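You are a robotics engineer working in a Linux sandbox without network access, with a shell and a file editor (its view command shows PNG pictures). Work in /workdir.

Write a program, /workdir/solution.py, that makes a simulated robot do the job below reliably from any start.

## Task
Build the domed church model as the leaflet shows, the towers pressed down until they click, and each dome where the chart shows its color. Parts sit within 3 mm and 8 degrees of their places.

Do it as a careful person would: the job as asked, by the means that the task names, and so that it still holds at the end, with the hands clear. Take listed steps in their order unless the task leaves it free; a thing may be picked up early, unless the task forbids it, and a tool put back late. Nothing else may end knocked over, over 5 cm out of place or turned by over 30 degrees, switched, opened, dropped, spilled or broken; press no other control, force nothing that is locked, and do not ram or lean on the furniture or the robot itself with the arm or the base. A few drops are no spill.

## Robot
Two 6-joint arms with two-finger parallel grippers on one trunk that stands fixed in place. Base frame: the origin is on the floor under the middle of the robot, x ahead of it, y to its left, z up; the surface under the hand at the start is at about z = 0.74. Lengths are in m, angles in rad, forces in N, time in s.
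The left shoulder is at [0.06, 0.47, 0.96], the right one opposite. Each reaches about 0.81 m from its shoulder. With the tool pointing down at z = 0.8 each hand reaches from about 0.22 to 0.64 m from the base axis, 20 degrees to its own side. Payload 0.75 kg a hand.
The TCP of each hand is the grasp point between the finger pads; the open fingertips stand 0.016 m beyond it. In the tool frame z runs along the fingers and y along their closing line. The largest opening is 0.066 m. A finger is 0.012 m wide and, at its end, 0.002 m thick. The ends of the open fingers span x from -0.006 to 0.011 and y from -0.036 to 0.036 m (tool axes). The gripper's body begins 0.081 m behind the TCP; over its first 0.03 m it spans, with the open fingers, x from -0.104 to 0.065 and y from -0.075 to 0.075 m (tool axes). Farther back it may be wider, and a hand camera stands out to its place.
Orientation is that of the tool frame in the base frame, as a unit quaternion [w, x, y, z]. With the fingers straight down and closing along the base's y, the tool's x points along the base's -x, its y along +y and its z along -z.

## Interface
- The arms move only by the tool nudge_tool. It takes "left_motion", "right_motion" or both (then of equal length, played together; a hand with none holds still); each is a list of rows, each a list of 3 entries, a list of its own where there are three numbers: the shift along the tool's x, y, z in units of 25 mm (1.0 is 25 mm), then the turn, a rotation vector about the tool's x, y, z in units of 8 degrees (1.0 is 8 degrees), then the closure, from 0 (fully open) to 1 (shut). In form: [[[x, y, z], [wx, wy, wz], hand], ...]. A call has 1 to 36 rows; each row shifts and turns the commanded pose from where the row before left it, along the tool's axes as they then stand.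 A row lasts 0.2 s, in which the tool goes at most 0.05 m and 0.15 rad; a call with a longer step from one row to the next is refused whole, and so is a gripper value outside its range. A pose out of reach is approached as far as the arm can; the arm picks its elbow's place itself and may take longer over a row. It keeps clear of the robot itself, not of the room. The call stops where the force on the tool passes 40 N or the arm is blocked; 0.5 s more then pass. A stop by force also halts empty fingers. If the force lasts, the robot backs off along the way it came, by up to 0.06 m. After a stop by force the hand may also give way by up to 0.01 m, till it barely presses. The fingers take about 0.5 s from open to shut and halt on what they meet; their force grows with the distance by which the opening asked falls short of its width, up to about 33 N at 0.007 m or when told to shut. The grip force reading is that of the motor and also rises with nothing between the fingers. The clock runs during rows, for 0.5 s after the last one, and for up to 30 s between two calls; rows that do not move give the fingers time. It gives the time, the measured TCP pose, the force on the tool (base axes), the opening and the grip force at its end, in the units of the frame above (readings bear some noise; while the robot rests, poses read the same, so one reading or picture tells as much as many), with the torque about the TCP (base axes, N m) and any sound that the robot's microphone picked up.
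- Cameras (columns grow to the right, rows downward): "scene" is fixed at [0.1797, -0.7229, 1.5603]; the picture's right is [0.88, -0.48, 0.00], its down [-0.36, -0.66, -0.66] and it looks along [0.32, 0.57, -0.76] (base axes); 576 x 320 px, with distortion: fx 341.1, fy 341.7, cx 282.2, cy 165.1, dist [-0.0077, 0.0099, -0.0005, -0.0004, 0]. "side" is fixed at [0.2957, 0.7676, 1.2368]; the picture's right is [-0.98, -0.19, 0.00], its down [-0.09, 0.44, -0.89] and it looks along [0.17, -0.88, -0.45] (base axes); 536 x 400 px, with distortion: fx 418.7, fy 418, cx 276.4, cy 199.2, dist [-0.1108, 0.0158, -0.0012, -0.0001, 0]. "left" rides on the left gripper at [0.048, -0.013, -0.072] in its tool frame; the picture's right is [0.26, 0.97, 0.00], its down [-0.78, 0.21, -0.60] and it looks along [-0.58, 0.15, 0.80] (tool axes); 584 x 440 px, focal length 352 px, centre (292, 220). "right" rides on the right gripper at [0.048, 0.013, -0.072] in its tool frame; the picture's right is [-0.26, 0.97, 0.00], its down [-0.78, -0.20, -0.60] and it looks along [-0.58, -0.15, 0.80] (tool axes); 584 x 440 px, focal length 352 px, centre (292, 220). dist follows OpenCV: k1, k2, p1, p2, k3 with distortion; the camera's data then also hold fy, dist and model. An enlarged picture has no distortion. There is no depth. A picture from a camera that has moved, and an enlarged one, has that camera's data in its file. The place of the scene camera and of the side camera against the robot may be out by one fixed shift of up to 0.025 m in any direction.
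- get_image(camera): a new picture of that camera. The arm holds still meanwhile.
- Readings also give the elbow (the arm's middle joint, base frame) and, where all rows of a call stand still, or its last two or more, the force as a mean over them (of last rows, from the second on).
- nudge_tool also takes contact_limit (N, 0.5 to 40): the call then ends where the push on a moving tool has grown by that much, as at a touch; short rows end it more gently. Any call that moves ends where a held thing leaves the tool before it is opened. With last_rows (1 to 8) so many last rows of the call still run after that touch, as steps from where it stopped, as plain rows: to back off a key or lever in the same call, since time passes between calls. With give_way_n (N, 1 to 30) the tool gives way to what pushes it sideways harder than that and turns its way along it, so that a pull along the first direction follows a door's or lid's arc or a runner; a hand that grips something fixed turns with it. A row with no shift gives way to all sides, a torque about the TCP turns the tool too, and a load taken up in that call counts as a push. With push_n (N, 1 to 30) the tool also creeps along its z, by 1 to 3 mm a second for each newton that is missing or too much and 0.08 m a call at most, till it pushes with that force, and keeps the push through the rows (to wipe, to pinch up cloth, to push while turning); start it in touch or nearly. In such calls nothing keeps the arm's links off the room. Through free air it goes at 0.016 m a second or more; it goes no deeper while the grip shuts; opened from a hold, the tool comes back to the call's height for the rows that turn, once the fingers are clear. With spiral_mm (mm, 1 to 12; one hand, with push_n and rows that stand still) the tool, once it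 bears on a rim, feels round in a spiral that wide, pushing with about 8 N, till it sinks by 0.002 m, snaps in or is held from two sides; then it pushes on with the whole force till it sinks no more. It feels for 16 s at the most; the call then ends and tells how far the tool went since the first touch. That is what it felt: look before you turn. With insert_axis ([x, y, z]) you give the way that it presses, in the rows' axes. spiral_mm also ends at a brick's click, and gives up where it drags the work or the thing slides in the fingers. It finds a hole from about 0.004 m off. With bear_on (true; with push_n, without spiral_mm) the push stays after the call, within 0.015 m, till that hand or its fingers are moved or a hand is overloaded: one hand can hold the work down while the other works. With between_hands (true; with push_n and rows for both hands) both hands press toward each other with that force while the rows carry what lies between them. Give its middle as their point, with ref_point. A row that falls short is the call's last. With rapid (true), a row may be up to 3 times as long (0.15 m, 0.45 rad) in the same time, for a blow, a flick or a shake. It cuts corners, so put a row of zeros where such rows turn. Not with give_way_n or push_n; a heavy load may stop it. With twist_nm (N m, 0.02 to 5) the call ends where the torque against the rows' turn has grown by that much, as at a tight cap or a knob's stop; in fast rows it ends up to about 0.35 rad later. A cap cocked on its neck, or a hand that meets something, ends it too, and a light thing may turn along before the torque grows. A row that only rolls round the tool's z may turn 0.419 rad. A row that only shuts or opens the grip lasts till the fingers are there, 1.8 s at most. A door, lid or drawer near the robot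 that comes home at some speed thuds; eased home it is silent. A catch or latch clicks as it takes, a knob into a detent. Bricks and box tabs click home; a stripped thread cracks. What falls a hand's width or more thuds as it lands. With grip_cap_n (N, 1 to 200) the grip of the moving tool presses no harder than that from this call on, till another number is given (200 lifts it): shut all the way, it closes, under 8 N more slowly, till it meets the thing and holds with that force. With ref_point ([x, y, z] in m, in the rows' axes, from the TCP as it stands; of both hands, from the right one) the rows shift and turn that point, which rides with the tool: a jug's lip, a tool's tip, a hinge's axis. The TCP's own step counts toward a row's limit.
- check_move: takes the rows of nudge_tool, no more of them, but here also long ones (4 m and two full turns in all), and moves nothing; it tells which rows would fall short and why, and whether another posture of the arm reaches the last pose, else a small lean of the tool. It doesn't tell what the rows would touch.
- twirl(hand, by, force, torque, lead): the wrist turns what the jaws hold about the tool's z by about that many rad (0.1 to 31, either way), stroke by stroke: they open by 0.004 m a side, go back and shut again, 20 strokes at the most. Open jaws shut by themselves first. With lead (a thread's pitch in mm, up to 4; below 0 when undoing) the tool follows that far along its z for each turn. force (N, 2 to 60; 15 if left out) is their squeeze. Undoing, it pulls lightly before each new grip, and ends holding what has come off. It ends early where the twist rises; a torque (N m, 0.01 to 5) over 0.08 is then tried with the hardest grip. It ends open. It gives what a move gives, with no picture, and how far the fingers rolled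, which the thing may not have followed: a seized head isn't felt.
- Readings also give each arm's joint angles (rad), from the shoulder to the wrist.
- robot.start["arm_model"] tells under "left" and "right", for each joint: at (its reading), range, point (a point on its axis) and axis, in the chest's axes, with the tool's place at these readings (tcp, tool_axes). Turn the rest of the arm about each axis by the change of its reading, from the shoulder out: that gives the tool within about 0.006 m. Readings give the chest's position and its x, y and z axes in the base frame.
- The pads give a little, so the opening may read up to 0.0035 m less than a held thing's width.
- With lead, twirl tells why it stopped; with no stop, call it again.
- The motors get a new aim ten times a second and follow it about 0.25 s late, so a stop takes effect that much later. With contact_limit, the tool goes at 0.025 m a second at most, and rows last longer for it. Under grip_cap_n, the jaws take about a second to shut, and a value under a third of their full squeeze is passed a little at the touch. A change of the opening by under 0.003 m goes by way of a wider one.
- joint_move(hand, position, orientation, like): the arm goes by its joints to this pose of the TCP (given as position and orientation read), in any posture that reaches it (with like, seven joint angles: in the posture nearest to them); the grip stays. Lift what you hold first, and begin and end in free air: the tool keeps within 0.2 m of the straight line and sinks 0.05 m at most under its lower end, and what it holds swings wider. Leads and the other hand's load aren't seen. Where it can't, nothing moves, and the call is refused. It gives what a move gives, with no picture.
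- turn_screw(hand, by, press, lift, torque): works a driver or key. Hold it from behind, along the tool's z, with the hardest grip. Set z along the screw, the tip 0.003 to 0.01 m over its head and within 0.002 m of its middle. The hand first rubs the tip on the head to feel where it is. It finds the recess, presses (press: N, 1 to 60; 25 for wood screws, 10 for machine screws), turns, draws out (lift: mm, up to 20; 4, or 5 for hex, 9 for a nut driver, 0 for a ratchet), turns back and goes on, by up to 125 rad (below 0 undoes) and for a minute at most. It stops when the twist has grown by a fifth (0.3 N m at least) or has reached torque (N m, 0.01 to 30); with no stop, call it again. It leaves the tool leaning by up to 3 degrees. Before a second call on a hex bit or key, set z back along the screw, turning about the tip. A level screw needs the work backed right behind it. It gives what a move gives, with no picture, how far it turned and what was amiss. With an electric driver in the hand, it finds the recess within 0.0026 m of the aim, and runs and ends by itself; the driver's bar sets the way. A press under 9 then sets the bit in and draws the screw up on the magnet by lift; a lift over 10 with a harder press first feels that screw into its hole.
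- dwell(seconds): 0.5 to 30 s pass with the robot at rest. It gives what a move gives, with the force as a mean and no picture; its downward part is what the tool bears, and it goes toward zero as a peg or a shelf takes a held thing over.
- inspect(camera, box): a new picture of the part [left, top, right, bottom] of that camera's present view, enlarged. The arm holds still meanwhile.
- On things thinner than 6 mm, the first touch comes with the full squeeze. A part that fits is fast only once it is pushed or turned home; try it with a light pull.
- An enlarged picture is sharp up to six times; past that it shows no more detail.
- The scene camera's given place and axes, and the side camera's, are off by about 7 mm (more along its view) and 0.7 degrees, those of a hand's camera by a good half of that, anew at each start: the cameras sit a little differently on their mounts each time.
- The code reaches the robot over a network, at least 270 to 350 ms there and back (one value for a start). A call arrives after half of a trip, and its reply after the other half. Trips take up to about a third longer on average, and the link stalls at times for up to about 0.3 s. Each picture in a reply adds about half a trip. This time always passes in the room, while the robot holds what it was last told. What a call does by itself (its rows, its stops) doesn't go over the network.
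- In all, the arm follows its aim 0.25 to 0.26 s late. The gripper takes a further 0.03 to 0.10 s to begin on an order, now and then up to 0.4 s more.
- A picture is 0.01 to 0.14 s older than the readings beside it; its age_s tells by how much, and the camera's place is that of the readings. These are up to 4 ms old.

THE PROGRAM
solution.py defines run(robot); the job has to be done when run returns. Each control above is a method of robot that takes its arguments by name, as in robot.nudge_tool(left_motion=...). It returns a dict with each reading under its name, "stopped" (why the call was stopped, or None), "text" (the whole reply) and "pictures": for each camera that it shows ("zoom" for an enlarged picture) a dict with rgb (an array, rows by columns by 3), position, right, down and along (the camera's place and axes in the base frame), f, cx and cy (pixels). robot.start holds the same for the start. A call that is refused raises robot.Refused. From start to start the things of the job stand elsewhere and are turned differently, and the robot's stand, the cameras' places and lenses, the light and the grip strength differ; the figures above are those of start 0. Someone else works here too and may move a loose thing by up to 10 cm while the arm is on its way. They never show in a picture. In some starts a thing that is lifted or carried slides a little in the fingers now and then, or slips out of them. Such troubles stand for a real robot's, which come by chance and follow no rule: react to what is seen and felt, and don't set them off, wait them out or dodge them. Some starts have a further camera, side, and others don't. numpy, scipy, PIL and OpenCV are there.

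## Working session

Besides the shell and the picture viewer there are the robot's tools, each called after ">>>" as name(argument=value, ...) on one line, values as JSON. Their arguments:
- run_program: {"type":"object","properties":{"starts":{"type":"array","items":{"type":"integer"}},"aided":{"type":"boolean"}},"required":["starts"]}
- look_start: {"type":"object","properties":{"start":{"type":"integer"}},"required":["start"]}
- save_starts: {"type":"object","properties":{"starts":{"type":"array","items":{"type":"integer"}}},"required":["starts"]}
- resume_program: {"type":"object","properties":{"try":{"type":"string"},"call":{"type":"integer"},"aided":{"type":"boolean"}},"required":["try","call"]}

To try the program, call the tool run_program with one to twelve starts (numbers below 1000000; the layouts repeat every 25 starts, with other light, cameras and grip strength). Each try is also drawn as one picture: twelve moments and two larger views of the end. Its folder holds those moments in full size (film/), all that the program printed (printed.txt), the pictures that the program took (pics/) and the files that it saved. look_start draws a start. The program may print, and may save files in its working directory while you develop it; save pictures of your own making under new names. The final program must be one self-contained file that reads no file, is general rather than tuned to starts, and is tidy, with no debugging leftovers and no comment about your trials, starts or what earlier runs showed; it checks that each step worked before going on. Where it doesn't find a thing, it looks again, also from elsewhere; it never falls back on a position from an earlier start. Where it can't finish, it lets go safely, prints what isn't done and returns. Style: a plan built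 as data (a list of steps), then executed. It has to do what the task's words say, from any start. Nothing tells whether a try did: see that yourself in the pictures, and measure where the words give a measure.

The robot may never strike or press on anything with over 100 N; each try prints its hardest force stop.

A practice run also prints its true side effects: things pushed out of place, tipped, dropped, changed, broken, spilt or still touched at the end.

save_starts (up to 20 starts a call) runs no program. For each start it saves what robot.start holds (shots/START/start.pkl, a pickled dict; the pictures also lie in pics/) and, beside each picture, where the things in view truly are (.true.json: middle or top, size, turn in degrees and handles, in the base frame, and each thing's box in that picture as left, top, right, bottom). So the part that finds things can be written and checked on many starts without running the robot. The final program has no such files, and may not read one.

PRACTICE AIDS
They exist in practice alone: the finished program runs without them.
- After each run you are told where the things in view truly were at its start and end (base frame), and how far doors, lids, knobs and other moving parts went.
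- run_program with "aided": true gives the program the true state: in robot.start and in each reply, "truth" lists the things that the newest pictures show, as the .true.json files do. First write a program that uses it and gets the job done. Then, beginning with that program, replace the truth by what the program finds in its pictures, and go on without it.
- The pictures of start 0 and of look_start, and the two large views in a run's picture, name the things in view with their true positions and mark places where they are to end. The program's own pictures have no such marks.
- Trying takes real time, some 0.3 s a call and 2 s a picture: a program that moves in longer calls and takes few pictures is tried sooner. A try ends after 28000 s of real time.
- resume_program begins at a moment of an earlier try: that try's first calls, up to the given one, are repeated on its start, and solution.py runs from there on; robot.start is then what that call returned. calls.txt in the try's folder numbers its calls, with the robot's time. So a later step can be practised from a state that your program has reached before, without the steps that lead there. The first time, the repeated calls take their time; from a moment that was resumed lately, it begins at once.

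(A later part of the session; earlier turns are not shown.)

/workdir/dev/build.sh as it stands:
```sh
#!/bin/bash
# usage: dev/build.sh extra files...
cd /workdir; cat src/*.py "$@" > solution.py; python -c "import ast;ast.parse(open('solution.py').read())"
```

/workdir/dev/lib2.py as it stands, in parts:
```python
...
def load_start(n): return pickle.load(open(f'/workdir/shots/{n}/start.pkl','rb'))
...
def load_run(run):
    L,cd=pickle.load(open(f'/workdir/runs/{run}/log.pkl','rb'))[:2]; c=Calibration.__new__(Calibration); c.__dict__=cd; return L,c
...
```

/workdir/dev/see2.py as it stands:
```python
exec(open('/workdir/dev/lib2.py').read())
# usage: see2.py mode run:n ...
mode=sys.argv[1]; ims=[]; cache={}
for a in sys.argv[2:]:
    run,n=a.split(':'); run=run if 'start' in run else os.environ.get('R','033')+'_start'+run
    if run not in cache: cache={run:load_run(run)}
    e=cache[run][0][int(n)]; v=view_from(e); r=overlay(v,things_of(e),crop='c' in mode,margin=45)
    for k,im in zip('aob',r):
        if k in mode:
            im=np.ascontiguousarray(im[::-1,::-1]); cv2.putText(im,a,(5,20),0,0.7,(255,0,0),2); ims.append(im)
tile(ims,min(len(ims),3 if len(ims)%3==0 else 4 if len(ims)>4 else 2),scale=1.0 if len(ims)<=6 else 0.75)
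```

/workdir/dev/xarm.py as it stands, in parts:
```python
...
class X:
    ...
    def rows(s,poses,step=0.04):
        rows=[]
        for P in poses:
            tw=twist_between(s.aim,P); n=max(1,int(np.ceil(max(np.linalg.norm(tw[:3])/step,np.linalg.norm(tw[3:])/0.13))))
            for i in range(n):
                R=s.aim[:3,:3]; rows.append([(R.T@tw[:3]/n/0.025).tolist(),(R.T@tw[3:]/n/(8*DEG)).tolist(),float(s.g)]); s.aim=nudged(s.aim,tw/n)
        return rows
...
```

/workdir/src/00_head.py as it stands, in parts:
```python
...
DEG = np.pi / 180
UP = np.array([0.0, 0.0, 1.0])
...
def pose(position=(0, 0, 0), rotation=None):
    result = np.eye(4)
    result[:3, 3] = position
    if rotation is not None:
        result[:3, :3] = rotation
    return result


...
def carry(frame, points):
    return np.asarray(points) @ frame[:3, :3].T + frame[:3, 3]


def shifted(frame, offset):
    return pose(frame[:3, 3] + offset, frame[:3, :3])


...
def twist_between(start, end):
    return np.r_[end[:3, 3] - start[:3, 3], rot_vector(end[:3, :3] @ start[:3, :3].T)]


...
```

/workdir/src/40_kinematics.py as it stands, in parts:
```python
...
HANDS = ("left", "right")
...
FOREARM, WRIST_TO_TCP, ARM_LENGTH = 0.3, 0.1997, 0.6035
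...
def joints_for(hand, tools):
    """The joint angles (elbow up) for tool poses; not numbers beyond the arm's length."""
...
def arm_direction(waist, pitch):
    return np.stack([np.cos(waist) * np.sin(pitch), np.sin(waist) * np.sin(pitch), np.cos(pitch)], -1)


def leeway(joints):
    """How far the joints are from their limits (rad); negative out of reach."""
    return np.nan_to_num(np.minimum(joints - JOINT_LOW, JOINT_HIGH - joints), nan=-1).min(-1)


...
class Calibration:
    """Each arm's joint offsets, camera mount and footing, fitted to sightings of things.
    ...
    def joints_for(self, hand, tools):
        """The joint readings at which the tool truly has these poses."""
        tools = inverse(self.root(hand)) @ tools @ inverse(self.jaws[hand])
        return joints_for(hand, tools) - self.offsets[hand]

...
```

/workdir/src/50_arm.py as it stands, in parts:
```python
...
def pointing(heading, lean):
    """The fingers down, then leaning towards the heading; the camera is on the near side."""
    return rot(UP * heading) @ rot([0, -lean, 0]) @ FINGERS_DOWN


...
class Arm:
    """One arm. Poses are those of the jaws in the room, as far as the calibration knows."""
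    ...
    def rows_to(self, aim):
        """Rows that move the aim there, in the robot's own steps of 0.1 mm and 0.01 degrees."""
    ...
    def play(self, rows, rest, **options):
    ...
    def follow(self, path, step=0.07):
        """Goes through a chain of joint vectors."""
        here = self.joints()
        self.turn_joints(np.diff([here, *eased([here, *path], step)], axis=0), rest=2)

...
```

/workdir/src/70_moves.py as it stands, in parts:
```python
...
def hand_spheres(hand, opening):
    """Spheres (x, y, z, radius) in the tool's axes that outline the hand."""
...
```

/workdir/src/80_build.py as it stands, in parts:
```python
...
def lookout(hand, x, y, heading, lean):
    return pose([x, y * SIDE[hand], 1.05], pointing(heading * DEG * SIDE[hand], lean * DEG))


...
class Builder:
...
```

View /workdir/pics/m.png

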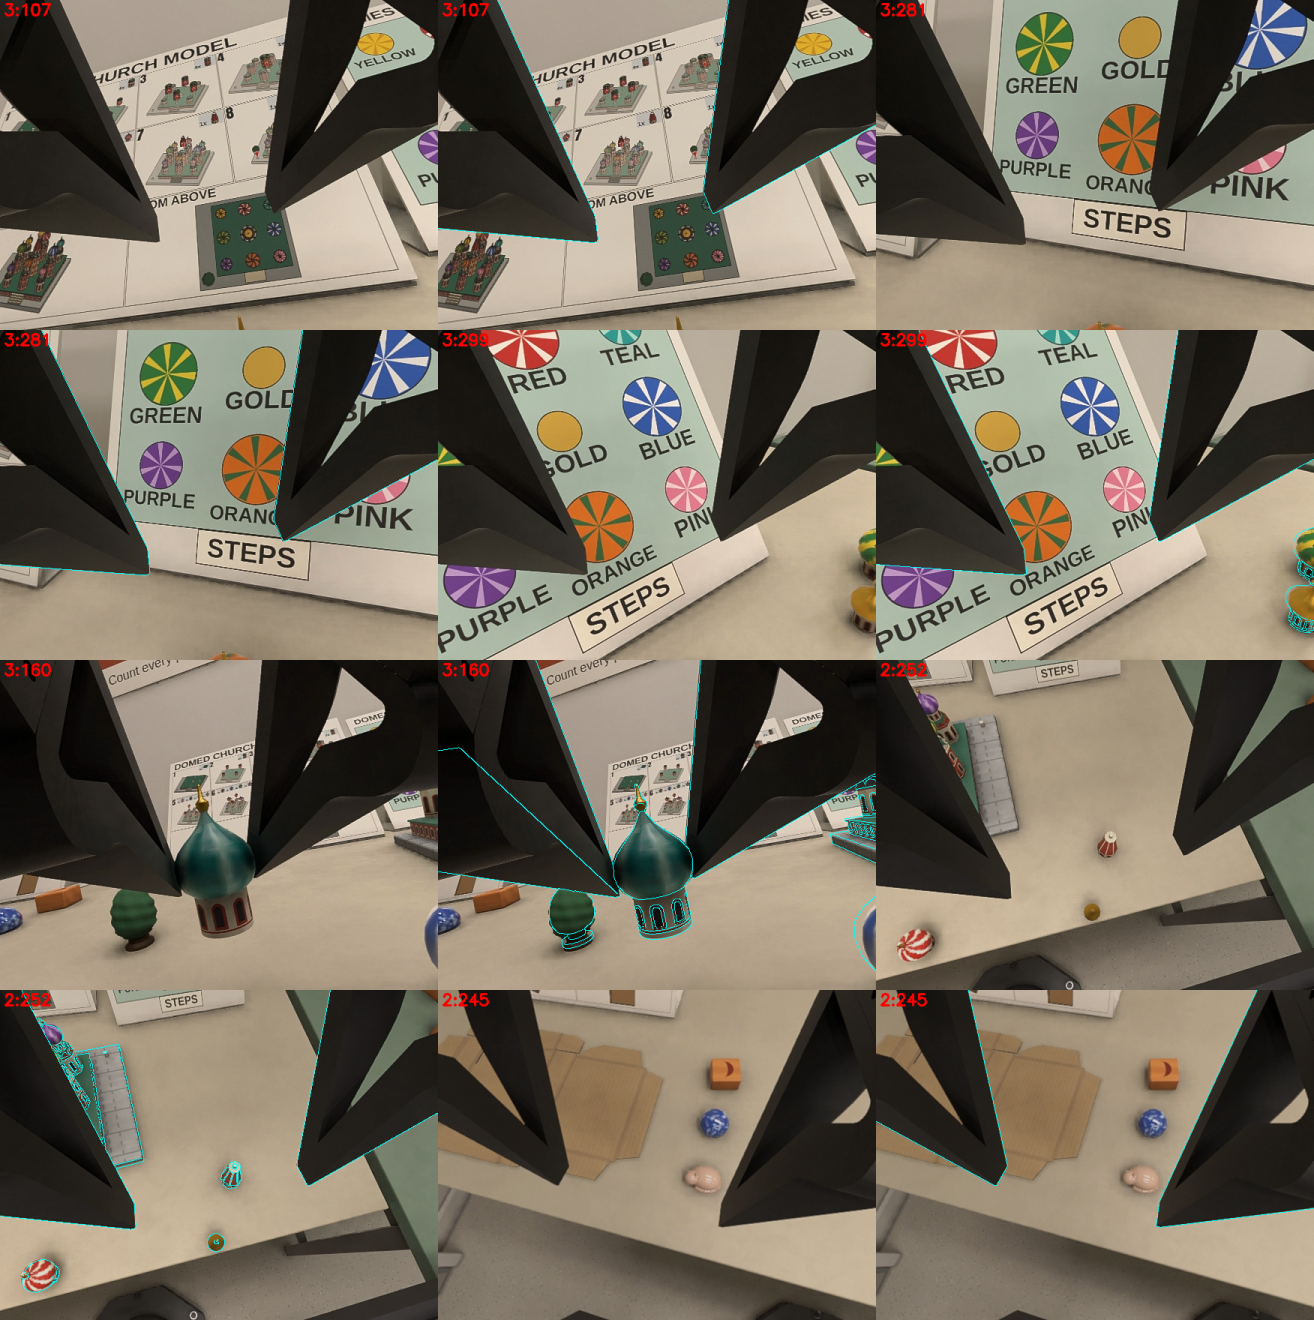

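```bash
cd /workdir; python - <<'E'
exec(open('/workdir/dev/lib2.py').read())
L,c=load_run('033_start3'); print(*[(n,L[n]['joints']) for n in (160,161,280,281,298,299,316,317)],sep='\n')
L,c=load_run('033_start6'); print(*[(n,L[n]['joints']) for n in (247,248)],sep='\n')
L,c=load_run('033_start8'); print(*[(n,L[n]['joints']) for n in (41,)],sep='\n')
print(load_start(0)['arm_model']['left'])
E
grep -E "#(40|41|42|54) load" runs/033_start8/trace.txt;  python dev/see2.py ao 8:41 8:55
```

```text
(160, array([ 1.365,  0.759,  1.612, -1.49 ,  0.766,  2.092]))
(161, array([ 1.396,  0.758,  1.077, -1.108,  0.982,  1.485]))
(280, array([ 0.219,  0.856,  1.025,  0.082,  0.966, -0.377]))
(281, array([ 0.217,  1.   ,  0.717,  0.112,  1.005, -0.412]))
(298, array([ 0.301,  1.067,  0.547, -0.213,  1.238,  0.549]))
(299, array([ 0.306,  1.067,  0.507, -0.239,  1.156,  0.578]))
(316, array([ 0.192,  0.842,  1.092,  0.218,  0.734, -0.509]))
(317, array([ 0.197,  0.937,  1.1  ,  0.276,  0.637, -0.576]))
(247, array([-1.25 ,  0.32 ,  2.09 ,  0.201,  0.258, -0.36 ]))
(248, array([-1.065,  0.216,  1.918,  0.903,  0.258, -0.879]))
(41, array([ 0.716,  0.979,  0.728,  0.075,  0.972, -0.22 ]))
{'at': [0.88401, 0.16546, 0.0, 1.37096, -0.00035, 1.62089, 0.88], 'range': [[-3.05433, 3.05433], [-1.81514, 1.22173], [0.0, 0.0], [0.03491, 3.10669], [-3.05433, 3.05433], [-1.8326, 2.19911], [-3.05433, 3.05433]], 'point': [[0.06, 0.47, -0.048], [0.06, 0.47, 0.0], [0.06, 0.47, 0.0], [0.1286, 0.3864, 0.2861], [0.2553, 0.2318, 0.293], [0.3187, 0.1545, 0.2964], [0.3177, 0.1558, 0.1917]], 'axis': [[0.0, 0.0, -1.0], [0.7733, 0.6341, 0.0], [0.0, 0.0, 0.0], [0.7733, 0.6341, 0.0], [-0.6337, 0.7728, -0.0344], [0.7733, 0.6341, 0.0004], [0.0097, -0.0124, 0.9999]], 'slides': [False, False, False, False, False, False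, False], 'tcp': [0.3168, 0.157, 0.0967], 'tool_axes': [[-1.0, 0.0031, 0.0089], [0.0032, 0.9999, 0.0124], [-0.0089, 0.0124, -0.9999]]}
 525   #40 load [-0.7  0.1 -1.1] tilt [-0.1 -0.2  0. ] s0.52 w33.2
 530   #41 load [ 0. -0.  0.] tilt [-0.  -0.1  0. ] s0.50 w33.2
 549   #42 load [-0.  0. -0.] tilt [ 0.   0.1 -0. ] s0.51 w33.2
 807   #54 load [ 0.1 -0.  -0. ] tilt [-0.   1.7  0. ] s0.50 w33.2
```

View /workdir/pics/m.png

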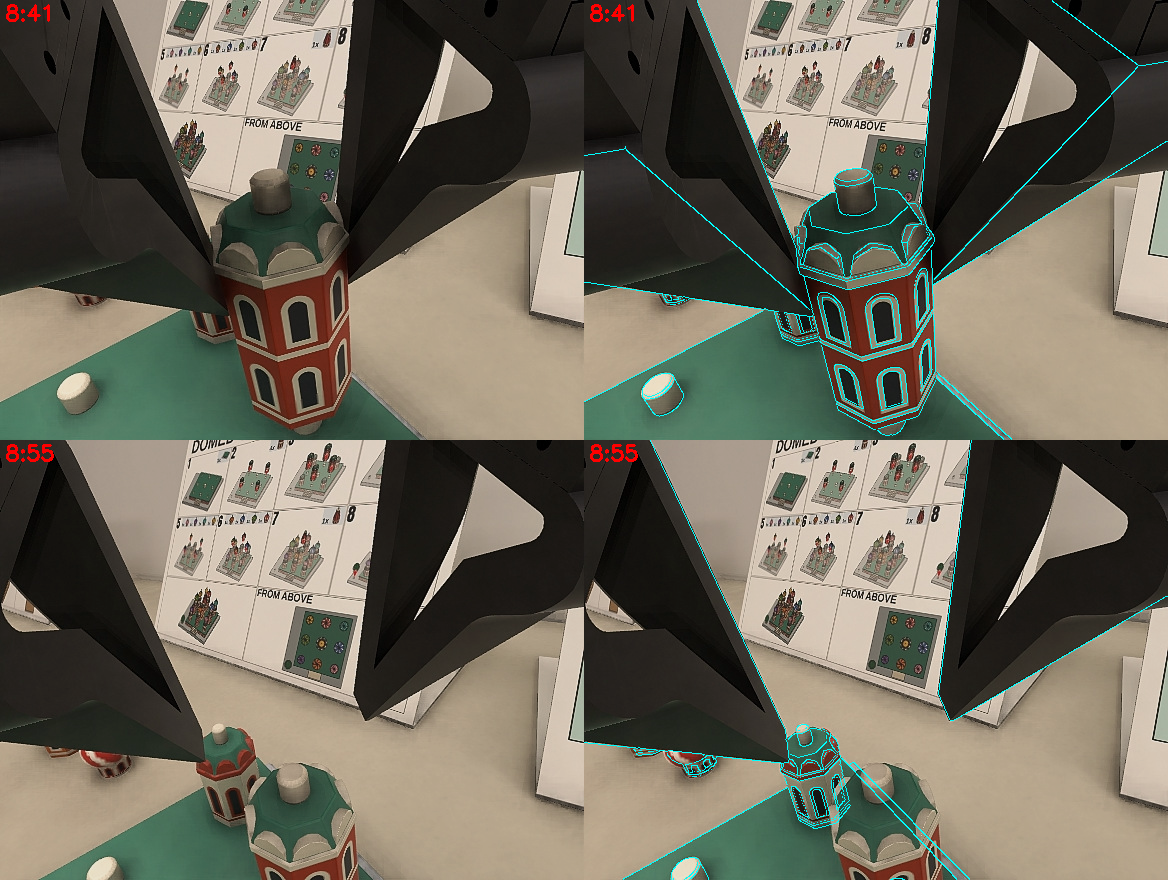

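```bash
cd /workdir; cat > dev/x20.py <<'E'

def run(robot):
    import pickle
    c=Calibration(robot.start); A={h:Arm(robot,h,c) for h in HANDS}
    def chk(h,T):
        a=A[h]; rows=[]; cur=a.aim
        for goal in (shifted(T,UP*0.1),T):
            s,t=twist_between(cur,goal).reshape(2,3)@cur[:3,:3]; rows.append([(s/0.025).tolist(),(t/DEG/8).tolist(),0]); cur=goal
        return robot.check_move(**{h+'_motion':rows})
    r=chk('right',pose([0.307,0.04,0.765],pointing(22*DEG,55*DEG))); print({k:v for k,v in r.items() if k!='pictures'})
    r=chk('left',pose([0.255,-0.01,0.765],pointing(-65*DEG,45*DEG))); print(r['text'])
    out=[]; rng=np.random.default_rng(0)
    while len(out)<700:
        h=HANDS[len(out)%2]
        T=pose([rng.uniform(.22,.40),rng.uniform(-.25,.25),rng.uniform(.755,.86)],pointing(rng.uniform(-180,180)*DEG,rng.uniform(-45,55)*DEG))
        if min(leeway(joints_for(h,T)),leeway(joints_for(h,shifted(T,UP*.1))))<0.02 or abs(joints_for(h,T)[5])>2.2: continue
        if len(out)==0:
            for hh in HANDS: A[hh].follow([A[hh].joints_for(lookout(hh,0.33,0.33,0,0))])
        out.append((h,T,chk(h,T)['text']))
    pickle.dump(out,open('keep.pkl','wb'))
    a=A['right']; T=pose([0.62,-0.47,0.95],pointing(0,0)); a.follow([a.joints_for(T)])
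    for dx in (0.02,0.02,0.02,0.03,0.03,-0.03,-0.03,-0.03):
        a.play(list(a.rows_to(shifted(a.aim,[dx,0,0]))),3); print(a.aim[:3,3].round(4),a.reply['right_position'],a.reply['right_joint angles'],[l for l in a.reply['text'].split('\n') if not re.match('(left|right|chest|t:)',l)])
E
dev/build.sh dev/x20.py
```

```text
(no output)
```

>>> run_program(starts=[12], aided=true)

```text
start 12: the program ran to its end; ended at 309 s after 713 calls; force stops 0; side effects: none; picture: runs/034_start12/film.png
truly, at the start (base frame, m): church model base middle [0.466, -0.108, 0.763], turned -84.0 degrees; small dome middle [0.28, -0.417, 0.766], turned -65.0 degrees; small dome middle [0.507, 0.192, 0.766], turned 6.0 degrees; small dome middle [0.343, -0.406, 0.766], turned -43.0 degrees; small dome middle [0.35, 0.222, 0.766], turned -161.0 degrees; large dome middle [0.521, 0.302, 0.77], turned 29.0 degrees; large dome middle [0.437, -0.45, 0.77], turned -21.0 degrees; large dome middle [0.503, 0.098, 0.77], turned -116.0 degrees; large dome middle [0.6, -0.407, 0.77], turned 78.0 degrees; tent spire middle [0.284, -0.205, 0.773], turned 33.0 degrees; top dome middle [0.309, -0.314, 0.763], turned -33.0 degrees; model tree middle [0.64, 0.141, 0.762], turned -47.0 degrees; short tower middle [0.332, 0.128, 0.767], turned -163.0 degrees; short tower middle [0.645, -0.034, 0.767], turned -165.0 degrees; short tower middle [0.44, 0.275, 0.767], turned -100.0 degrees; short tower middle [0.647, -0.135, 0.767], turned 160.0 degrees
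truly, at the end (base frame, m): church model base middle [0.466, -0.108, 0.763], turned -84.0 degrees; small dome middle [0.28, -0.417, 0.766], turned -65.0 degrees; small dome middle [0.507, 0.192, 0.766], turned 6.0 degrees; small dome middle [0.343, -0.406, 0.766], turned -43.0 degrees; small dome middle [0.35, 0.222, 0.766], turned -161.0 degrees; large dome middle [0.521, 0.302, 0.77], turned 29.0 degrees; large dome middle [0.437, -0.45, 0.77], turned -21.0 degrees; large dome middle [0.503, 0.098, 0.77], turned -116.0 degrees; large dome middle [0.6, -0.407, 0.77], turned 78.0 degrees; tent spire middle [0.284, -0.205, 0.773], turned 33.0 degrees; top dome middle [0.309, -0.314, 0.763], turned -33.0 degrees; model tree middle [0.64, 0.141, 0.762], turned -47.0 degrees; short tower middle [0.332, 0.128, 0.767], turned -163.0 degrees; short tower middle [0.645, -0.034, 0.767], turned -165.0 degrees; short tower middle [0.44, 0.275, 0.767], turned -100.0 degrees; short tower middle [0.647, -0.135, 0.767], turned 160.0 degrees
z': [0.74, 0.8]}, {'name': 'large dome', 'centre': [0.437, -0.45, 0.77], 'size': [0.036, 0.036, 0.06], 'yaw': -21.0, 'tilt': 0, 'foot_top_z': [0.74, 0.8]}, {'name': 'large dome', 'centre': [0.503, 0.098, 0.77], 'size': [0.036, 0.036, 0.06], 'yaw': -116.0, 'tilt': 0, 'foot_top_z': [0.74, 0.8]}, {'name': 'large dome', 'centre': [0.6, -0.407, 0.77], 'size': [0.036, 0.036, 0.06], 'yaw': 78.0, 'tilt': 0, 'foot_top_z': [0.74, 0.8]}, {'name': 'tent spire', 'centre': [0.284, -0.205, 0.773], 'size': [0.031, 0.031, 0.067], 'yaw': 33.0, 'tilt': 0, 'foot_top_z': [0.74, 0.807]}, {'name': 'top dome', 'centre': [0.309, -0.314, 0.763], 'size': [0.023, 0.023, 0.046], 'yaw': -33.0, 'tilt': 0, 'foot_top_z': [0.74, 0.786]}, {'name': 'model tree', 'centre': [0.64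, 0.141, 0.762], 'size': [0.032, 0.032, 0.044], 'yaw': -47.0, 'tilt': 0, 'foot_top_z': [0.74, 0.784]}, {'name': 'short tower', 'centre': [0.332, 0.128, 0.767], 'size': [0.031, 0.031, 0.055], 'yaw': -163.0, 'tilt': 0, 'foot_top_z': [0.74, 0.795]}, {'name': 'short tower', 'centre': [0.645, -0.034, 0.767], 'size': [0.031, 0.031, 0.055], 'yaw': -165.0, 'tilt': 0, 'foot_top_z': [0.74, 0.795]}, {'name': 'short tower', 'centre': [0.44, 0.275, 0.767], 'size': [0.031, 0.031, 0.055], 'yaw': -100.0, 'tilt': 0, 'foot_top_z': [0.74, 0.795]}, {'name': 'short tower', 'centre': [0.647, -0.135, 0.767], 'size': [0.031, 0.031, 0.055], 'yaw': 160.0, 'tilt': 0, 'foot_top_z': [0.74, 0.795]}]}
left hand would fall short: row 2 (row 2: the arm would meet the robot's body; short by 0.026 m and 0.0 rad; no clear posture reaches the last pose from here; it does with the tool turned by [-0.07, 0.157, -0.192] rad about the base axes)
[ 0.6412 -0.4725  0.9415] [0.6341, -0.4694, 0.9401] [-0.002, 1.035, 0.0, 0.274, 0.007, 1.854, 0.002] []
[ 0.6612 -0.4725  0.9415] [0.635, -0.4693, 0.9403] [-0.002, 1.049, 0.0, 0.246, 0.007, 1.866, 0.002] []
[ 0.6812 -0.4725  0.9415] [0.635, -0.4694, 0.9403] [-0.002, 1.049, 0.0, 0.244, 0.007, 1.866, 0.002] []
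[ 0.7112 -0.4725  0.9414] [0.6353, -0.4694, 0.9398] [-0.002, 1.058, 0.0, 0.23, 0.007, 1.871, 0.002] []
[ 0.7412 -0.4726  0.9414] [0.6351, -0.4694, 0.9395] [-0.002, 1.058, 0.0, 0.23, 0.007, 1.871, 0.002] []
[ 0.7112 -0.4725  0.9414] [0.6036, -0.4692, 0.9273] [-0.002, 0.771, 0.0, 0.822, 0.009, 1.59, -0.002] []
[ 0.6812 -0.4725  0.9415] [0.5734, -0.4695, 0.928] [-0.002, 0.625, 0.0, 1.082, 0.009, 1.473, -0.002] []
[ 0.6512 -0.4725  0.9415] [0.5425, -0.4695, 0.9302] [-0.003, 0.503, 0.0, 1.285, 0.009, 1.391, -0.003] []
```

```bash
cd /workdir; cat > dev/t_keep.py <<'E'
exec(open('/workdir/dev/lib2.py').read())
D=pickle.load(open('runs/034_start12/keep.pkl','rb'))
print(Counter(re.sub(r'[-\d.]+','#',t)[:110] for h,T,t in D).most_common(8))
D=[d for d in D if 'fall short' not in d[2] or "robot's body" in d[2]]
bad=np.array(["robot's body" in t for h,T,t in D]); short=np.array([float((re.findall(r'short by ([\d.]+) m',t) or [0])[0]) for h,T,t in D])
print(len(D),bad.sum())
P=[]
for h,T,t in D:
    S=hand_spheres(h,0.05); j=joints_for(h,T); p=carry(T,S[:,:3]); w=T[:3,3]-T[:3,2]*WRIST_TO_TCP
    f=w-arm_direction(j[0],j[1]+j[2])*np.arange(0,0.25,0.03)[:,None]
    P.append(np.vstack([np.c_[p,S[:,3]],np.c_[f,np.full(len(f),0.036)]]))
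P=np.array(P)
def sep(d):
    o=np.argsort(d); e=np.cumsum(~bad[o])+bad.sum()-np.cumsum(bad[o]); return e.min(),d[o][e.argmin()],d[bad].max(),d[~bad].min()
print('cyl',sep((np.hypot(P[...,0],P[...,1])-P[...,3]).min(1)))
print('x',sep((P[...,0]-P[...,3]).min(1)))
R=[]
for x0 in (-0.1,0,0.05,0.1,0.15):
  for y0 in (0,0.05,0.1,0.15,0.2,0.3):
    for z0 in (0.7,0.75,0.8,0.85,0.9,0.95,2):
      d=(np.sqrt(np.maximum(P[...,0]-x0,0)**2+np.maximum(abs(P[...,1])-y0,0)**2+np.maximum(P[...,2]-z0,0)**2)-P[...,3]).min(1); R.append((*sep(d),x0,y0,z0))
for r in sorted(R)[:6]: print(np.array(r))
E
python dev/t_keep.py
```

```text
[('every row is in reach', 613), ('left hand would fall short: row #, # (row #: joint # at its end (# is at the shoulder); short by # m and # rad', 30), ("left hand would fall short: row # (row #: the arm would meet the robot's body; short by # m and # rad; no clea", 24), ('right hand would fall short: row #, # (row #: joint # at its end (# is at the shoulder); short by # m and # ra', 23), ("right hand would fall short: row # (row #: the arm would meet the robot's body; short by # m and # rad; no cle", 10)]
647 34
cyl (np.int64(29), np.float64(0.07726591505279792), np.float64(0.2903158784899351), np.float64(0.08158458069922708))
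x (np.int64(28), np.float64(0.0629910491248831), np.float64(0.15877348211923073), np.float64(0.06858355530577709))
[12.     0.03   0.035  0.015  0.15   0.3    0.8  ]
[12.     0.098  0.099  0.079  0.1    0.3    0.75 ]
[13.     0.03   0.051  0.015  0.15   0.2    0.8  ]
[13.     0.117  0.138  0.112  0.1    0.3    0.7  ]
[13.     0.117  0.147  0.112  0.1    0.2    0.7  ]
[14.     0.03   0.081  0.015  0.15   0.15   0.8  ]
```

```bash
cd /workdir; cat >> dev/t_keep.py <<'E'
print()
for (h,T,t),b,s,p in zip(D,bad,short,P):
    if b:
        k=np.argmin(np.maximum(p[:,0]-.1,0)**2+np.maximum(p[:,2]-.75,0)**2)
        print(h[0],(T[:3,3]*1e3).round(),'z-axis',T[:3,2].round(1),'x',T[:3,0].round(1),'short',s,'wrist',((T[:3,3]-T[:3,2]*.2)*1e3).round(),'low',(p[k,:3]*1e3).round(),re.findall(r'row [\d, ]+',t)[0])
E
python dev/t_keep.py | tail -34 | cut -c1-170
```

```text
l [222. -67. 763.] z-axis [-0.2 -0.2 -1. ] x [-0.5 -0.8  0.3] short 0.033 wrist [257. -18. 954.] low [184. -53. 777.] row 2 
l [ 233. -127.  815.] z-axis [ 0.6 -0.5 -0.6] x [-0.5  0.4 -0.8] short 0.018 wrist [106. -27. 932.] low [142. -90. 804.] row 2 
l [257.  55. 756.] z-axis [ 0.4  0.3 -0.9] x [0.7 0.6 0.5] short 0.039 wrist [184.  -7. 932.] low [128. -26. 782.] row 2 
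l [234. -60. 789.] z-axis [ 0.3  0.1 -0.9] x [-0.8 -0.4 -0.3] short 0.008 wrist [171. -90. 977.] low [158. -99. 832.] row 2 
r [ 232. -229.  813.] z-axis [ 0.2  0.6 -0.8] x [0.3 0.7 0.6] short 0.01 wrist [ 183. -341.  972.] low [ 150. -360.  815.] row 2 
l [ 227. -156.  765.] z-axis [ 0.2 -0.3 -0.9] x [-0.5  0.8 -0.4] short 0.05 wrist [188. -87. 948.] low [ 162. -151.  797.] row 2 
r [220. 195. 790.] z-axis [ 0.6  0.5 -0.7] x [-0.5 -0.4 -0.7] short 0.035 wrist [109.  95. 922.] low [131. 151. 788.] row 2 
l [244.  78. 778.] z-axis [ 0.1 -0.6 -0.8] x [ 0.2 -0.8  0.6] short 0.005 wrist [221. 198. 936.] low [168. 132. 812.] row 2 
r [260.  77. 787.] z-axis [ 0.6 -0.  -0.8] x [ 0.8 -0.   0.6] short 0.019 wrist [148.  80. 953.] low [107.  58. 798.] row 2 
l [243. 139. 758.] z-axis [ 0.1  0.2 -1. ] x [0.3 0.9 0.3] short 0.006 wrist [230.  89. 951.] low [173. 113. 808.] row 2 
l [258.  72. 766.] z-axis [ 0.4  0.3 -0.9] x [0.7 0.5 0.5] short 0.035 wrist [174.  16. 939.] low [120.   5. 787.] row 2 
l [259. -16. 798.] z-axis [ 0.7 -0.  -0.7] x [-0.7  0.  -0.7] short 0.028 wrist [109. -10. 931.] low [153. -39. 804.] row 2 
l [221. 132. 800.] z-axis [-0.2 -0.4 -0.9] x [-0.4 -0.8  0.4] short 0.011 wrist [253. 205. 984.] low [190. 130. 788.] row 2 
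l [253.  74. 766.] z-axis [ 0.1 -0.4 -0.9] x [ 0.2 -0.9  0.5] short 0.006 wrist [229. 162. 944.] low [175. 115. 812.] row 2 
l [238. 215. 763.] z-axis [-0.1 -0.5 -0.9] x [-0.1 -0.9  0.5] short 0.015 wrist [248. 315. 935.] low [188. 263. 789.] row 2 
l [228. 155. 785.] z-axis [ 0.4  0.  -0.9] x [-0.9 -0.1 -0.4] short 0.009 wrist [140. 147. 965.] low [140. 144. 819.] row 2 
l [222. -67. 798.] z-axis [-0.1 -0.4 -0.9] x [ 0.3  0.8 -0.4] short 0.005 wrist [252.  16. 978.] low [193. -66. 783.] row 2 
l [272. -13. 770.] z-axis [ 0.6 -0.2 -0.8] x [-0.8  0.3 -0.6] short 0.034 wrist [158.  26. 929.] low [168.  -6. 796.] row 2 
r [ 230. -200.  759.] z-axis [ 0.1 -0.1 -1. ] x [ 0.6 -0.8  0.1] short 0.047 wrist [ 218. -185.  958.] low [ 170. -213.  801.] row 2 
r [ 243. -165.  767.] z-axis [ 0.2 -0.2 -1. ] x [ 0.6 -0.7  0.3] short 0.025 wrist [ 209. -123.  959.] low [137. -69. 826.] row 2 
l [233. 245. 755.] z-axis [ 0.6  0.1 -0.8] x [0.8 0.1 0.6] short 0.063 wrist [116. 226. 916.] low [ 78. 242. 761.] row 2 
l [318. -50. 784.] z-axis [ 0.7  0.1 -0.7] x [0.7 0.1 0.7] short 0.046 wrist [181. -70. 928.] low [152. -52. 783.] row 2 
l [286. -23. 794.] z-axis [ 0.5  0.3 -0.8] x [0.7 0.4 0.6] short 0.023 wrist [184. -92. 952.] low [147. -91. 796.] row 2 
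r [ 252. -133.  762.] z-axis [ 0.3  0.3 -0.9] x [-0.7 -0.6 -0.4] short 0.023 wrist [ 187. -189.  943.] low [ 167. -171.  798.] row 2 
r [222. -11. 783.] z-axis [-0.1  0.1 -1. ] x [-0.8  0.6  0.1] short 0.01 wrist [241. -28. 981.] low [191. -30. 782.] row 2 
r [247.  66. 765.] z-axis [ 0.3 -0.2 -0.9] x [ 0.8 -0.5  0.3] short 0.008 wrist [188. 102. 953.] low [112. 123. 812.] row 2 
l [ 235. -167.  764.] z-axis [ 0.3 -0.4 -0.9] x [-0.5  0.7 -0.5] short 0.046 wrist [177. -82. 936.] low [ 161. -107.  791.] row 2 
r [273.  68. 778.] z-axis [ 0.8  0.1 -0.6] x [-0.6 -0.1 -0.8] short 0.047 wrist [121.  48. 907.] low [156.  80. 789.] row 2 
l [246.  99. 775.] z-axis [ 0.1  0.6 -0.8] x [0.1 0.8 0.6] short 0.01 wrist [233. -29. 928.] low [175.  38. 806.] row 2 
l [225. 111. 780.] z-axis [-0.2 -0.2 -1. ] x [-0.6 -0.8  0.3] short 0.011 wrist [257. 156. 972.] low [191. 122. 781.] row 2 
l [311.  80. 762.] z-axis [ 0.4  0.2 -0.9] x [0.8 0.3 0.5] short 0.026 wrist [223.  47. 939.] low [162.  48. 790.] row 2 
l [ 235. -148.  797.] z-axis [ 0.6 -0.3 -0.8] x [-0.7  0.4 -0.6] short 0.012 wrist [124. -91. 954.] low [ 138. -129.  811.] row 2 
r [263. -88. 759.] z-axis [ 0.6 -0.3 -0.8] x [ 0.7 -0.3  0.7] short 0.066 wrist [146. -28. 910.] low [107. -33. 765.] row 2 
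l [ 228. -129.  783.] z-axis [ 0.2 -0.1 -1. ] x [-0.8  0.6 -0.3] short 0.012 wrist [187. -99. 976.] low [ 147. -104.  834.] row 2 
```

View /workdir/start0/pics/000_scene.png

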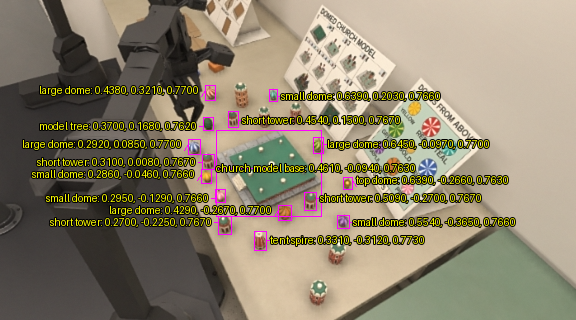

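```bash
cd /workdir; cat > dev/survey_only.py <<'E'

Builder.build=Builder.take_stock
E
dev/build.sh dev/survey_only.py dev/trace.py
```

```text
(no output)
```

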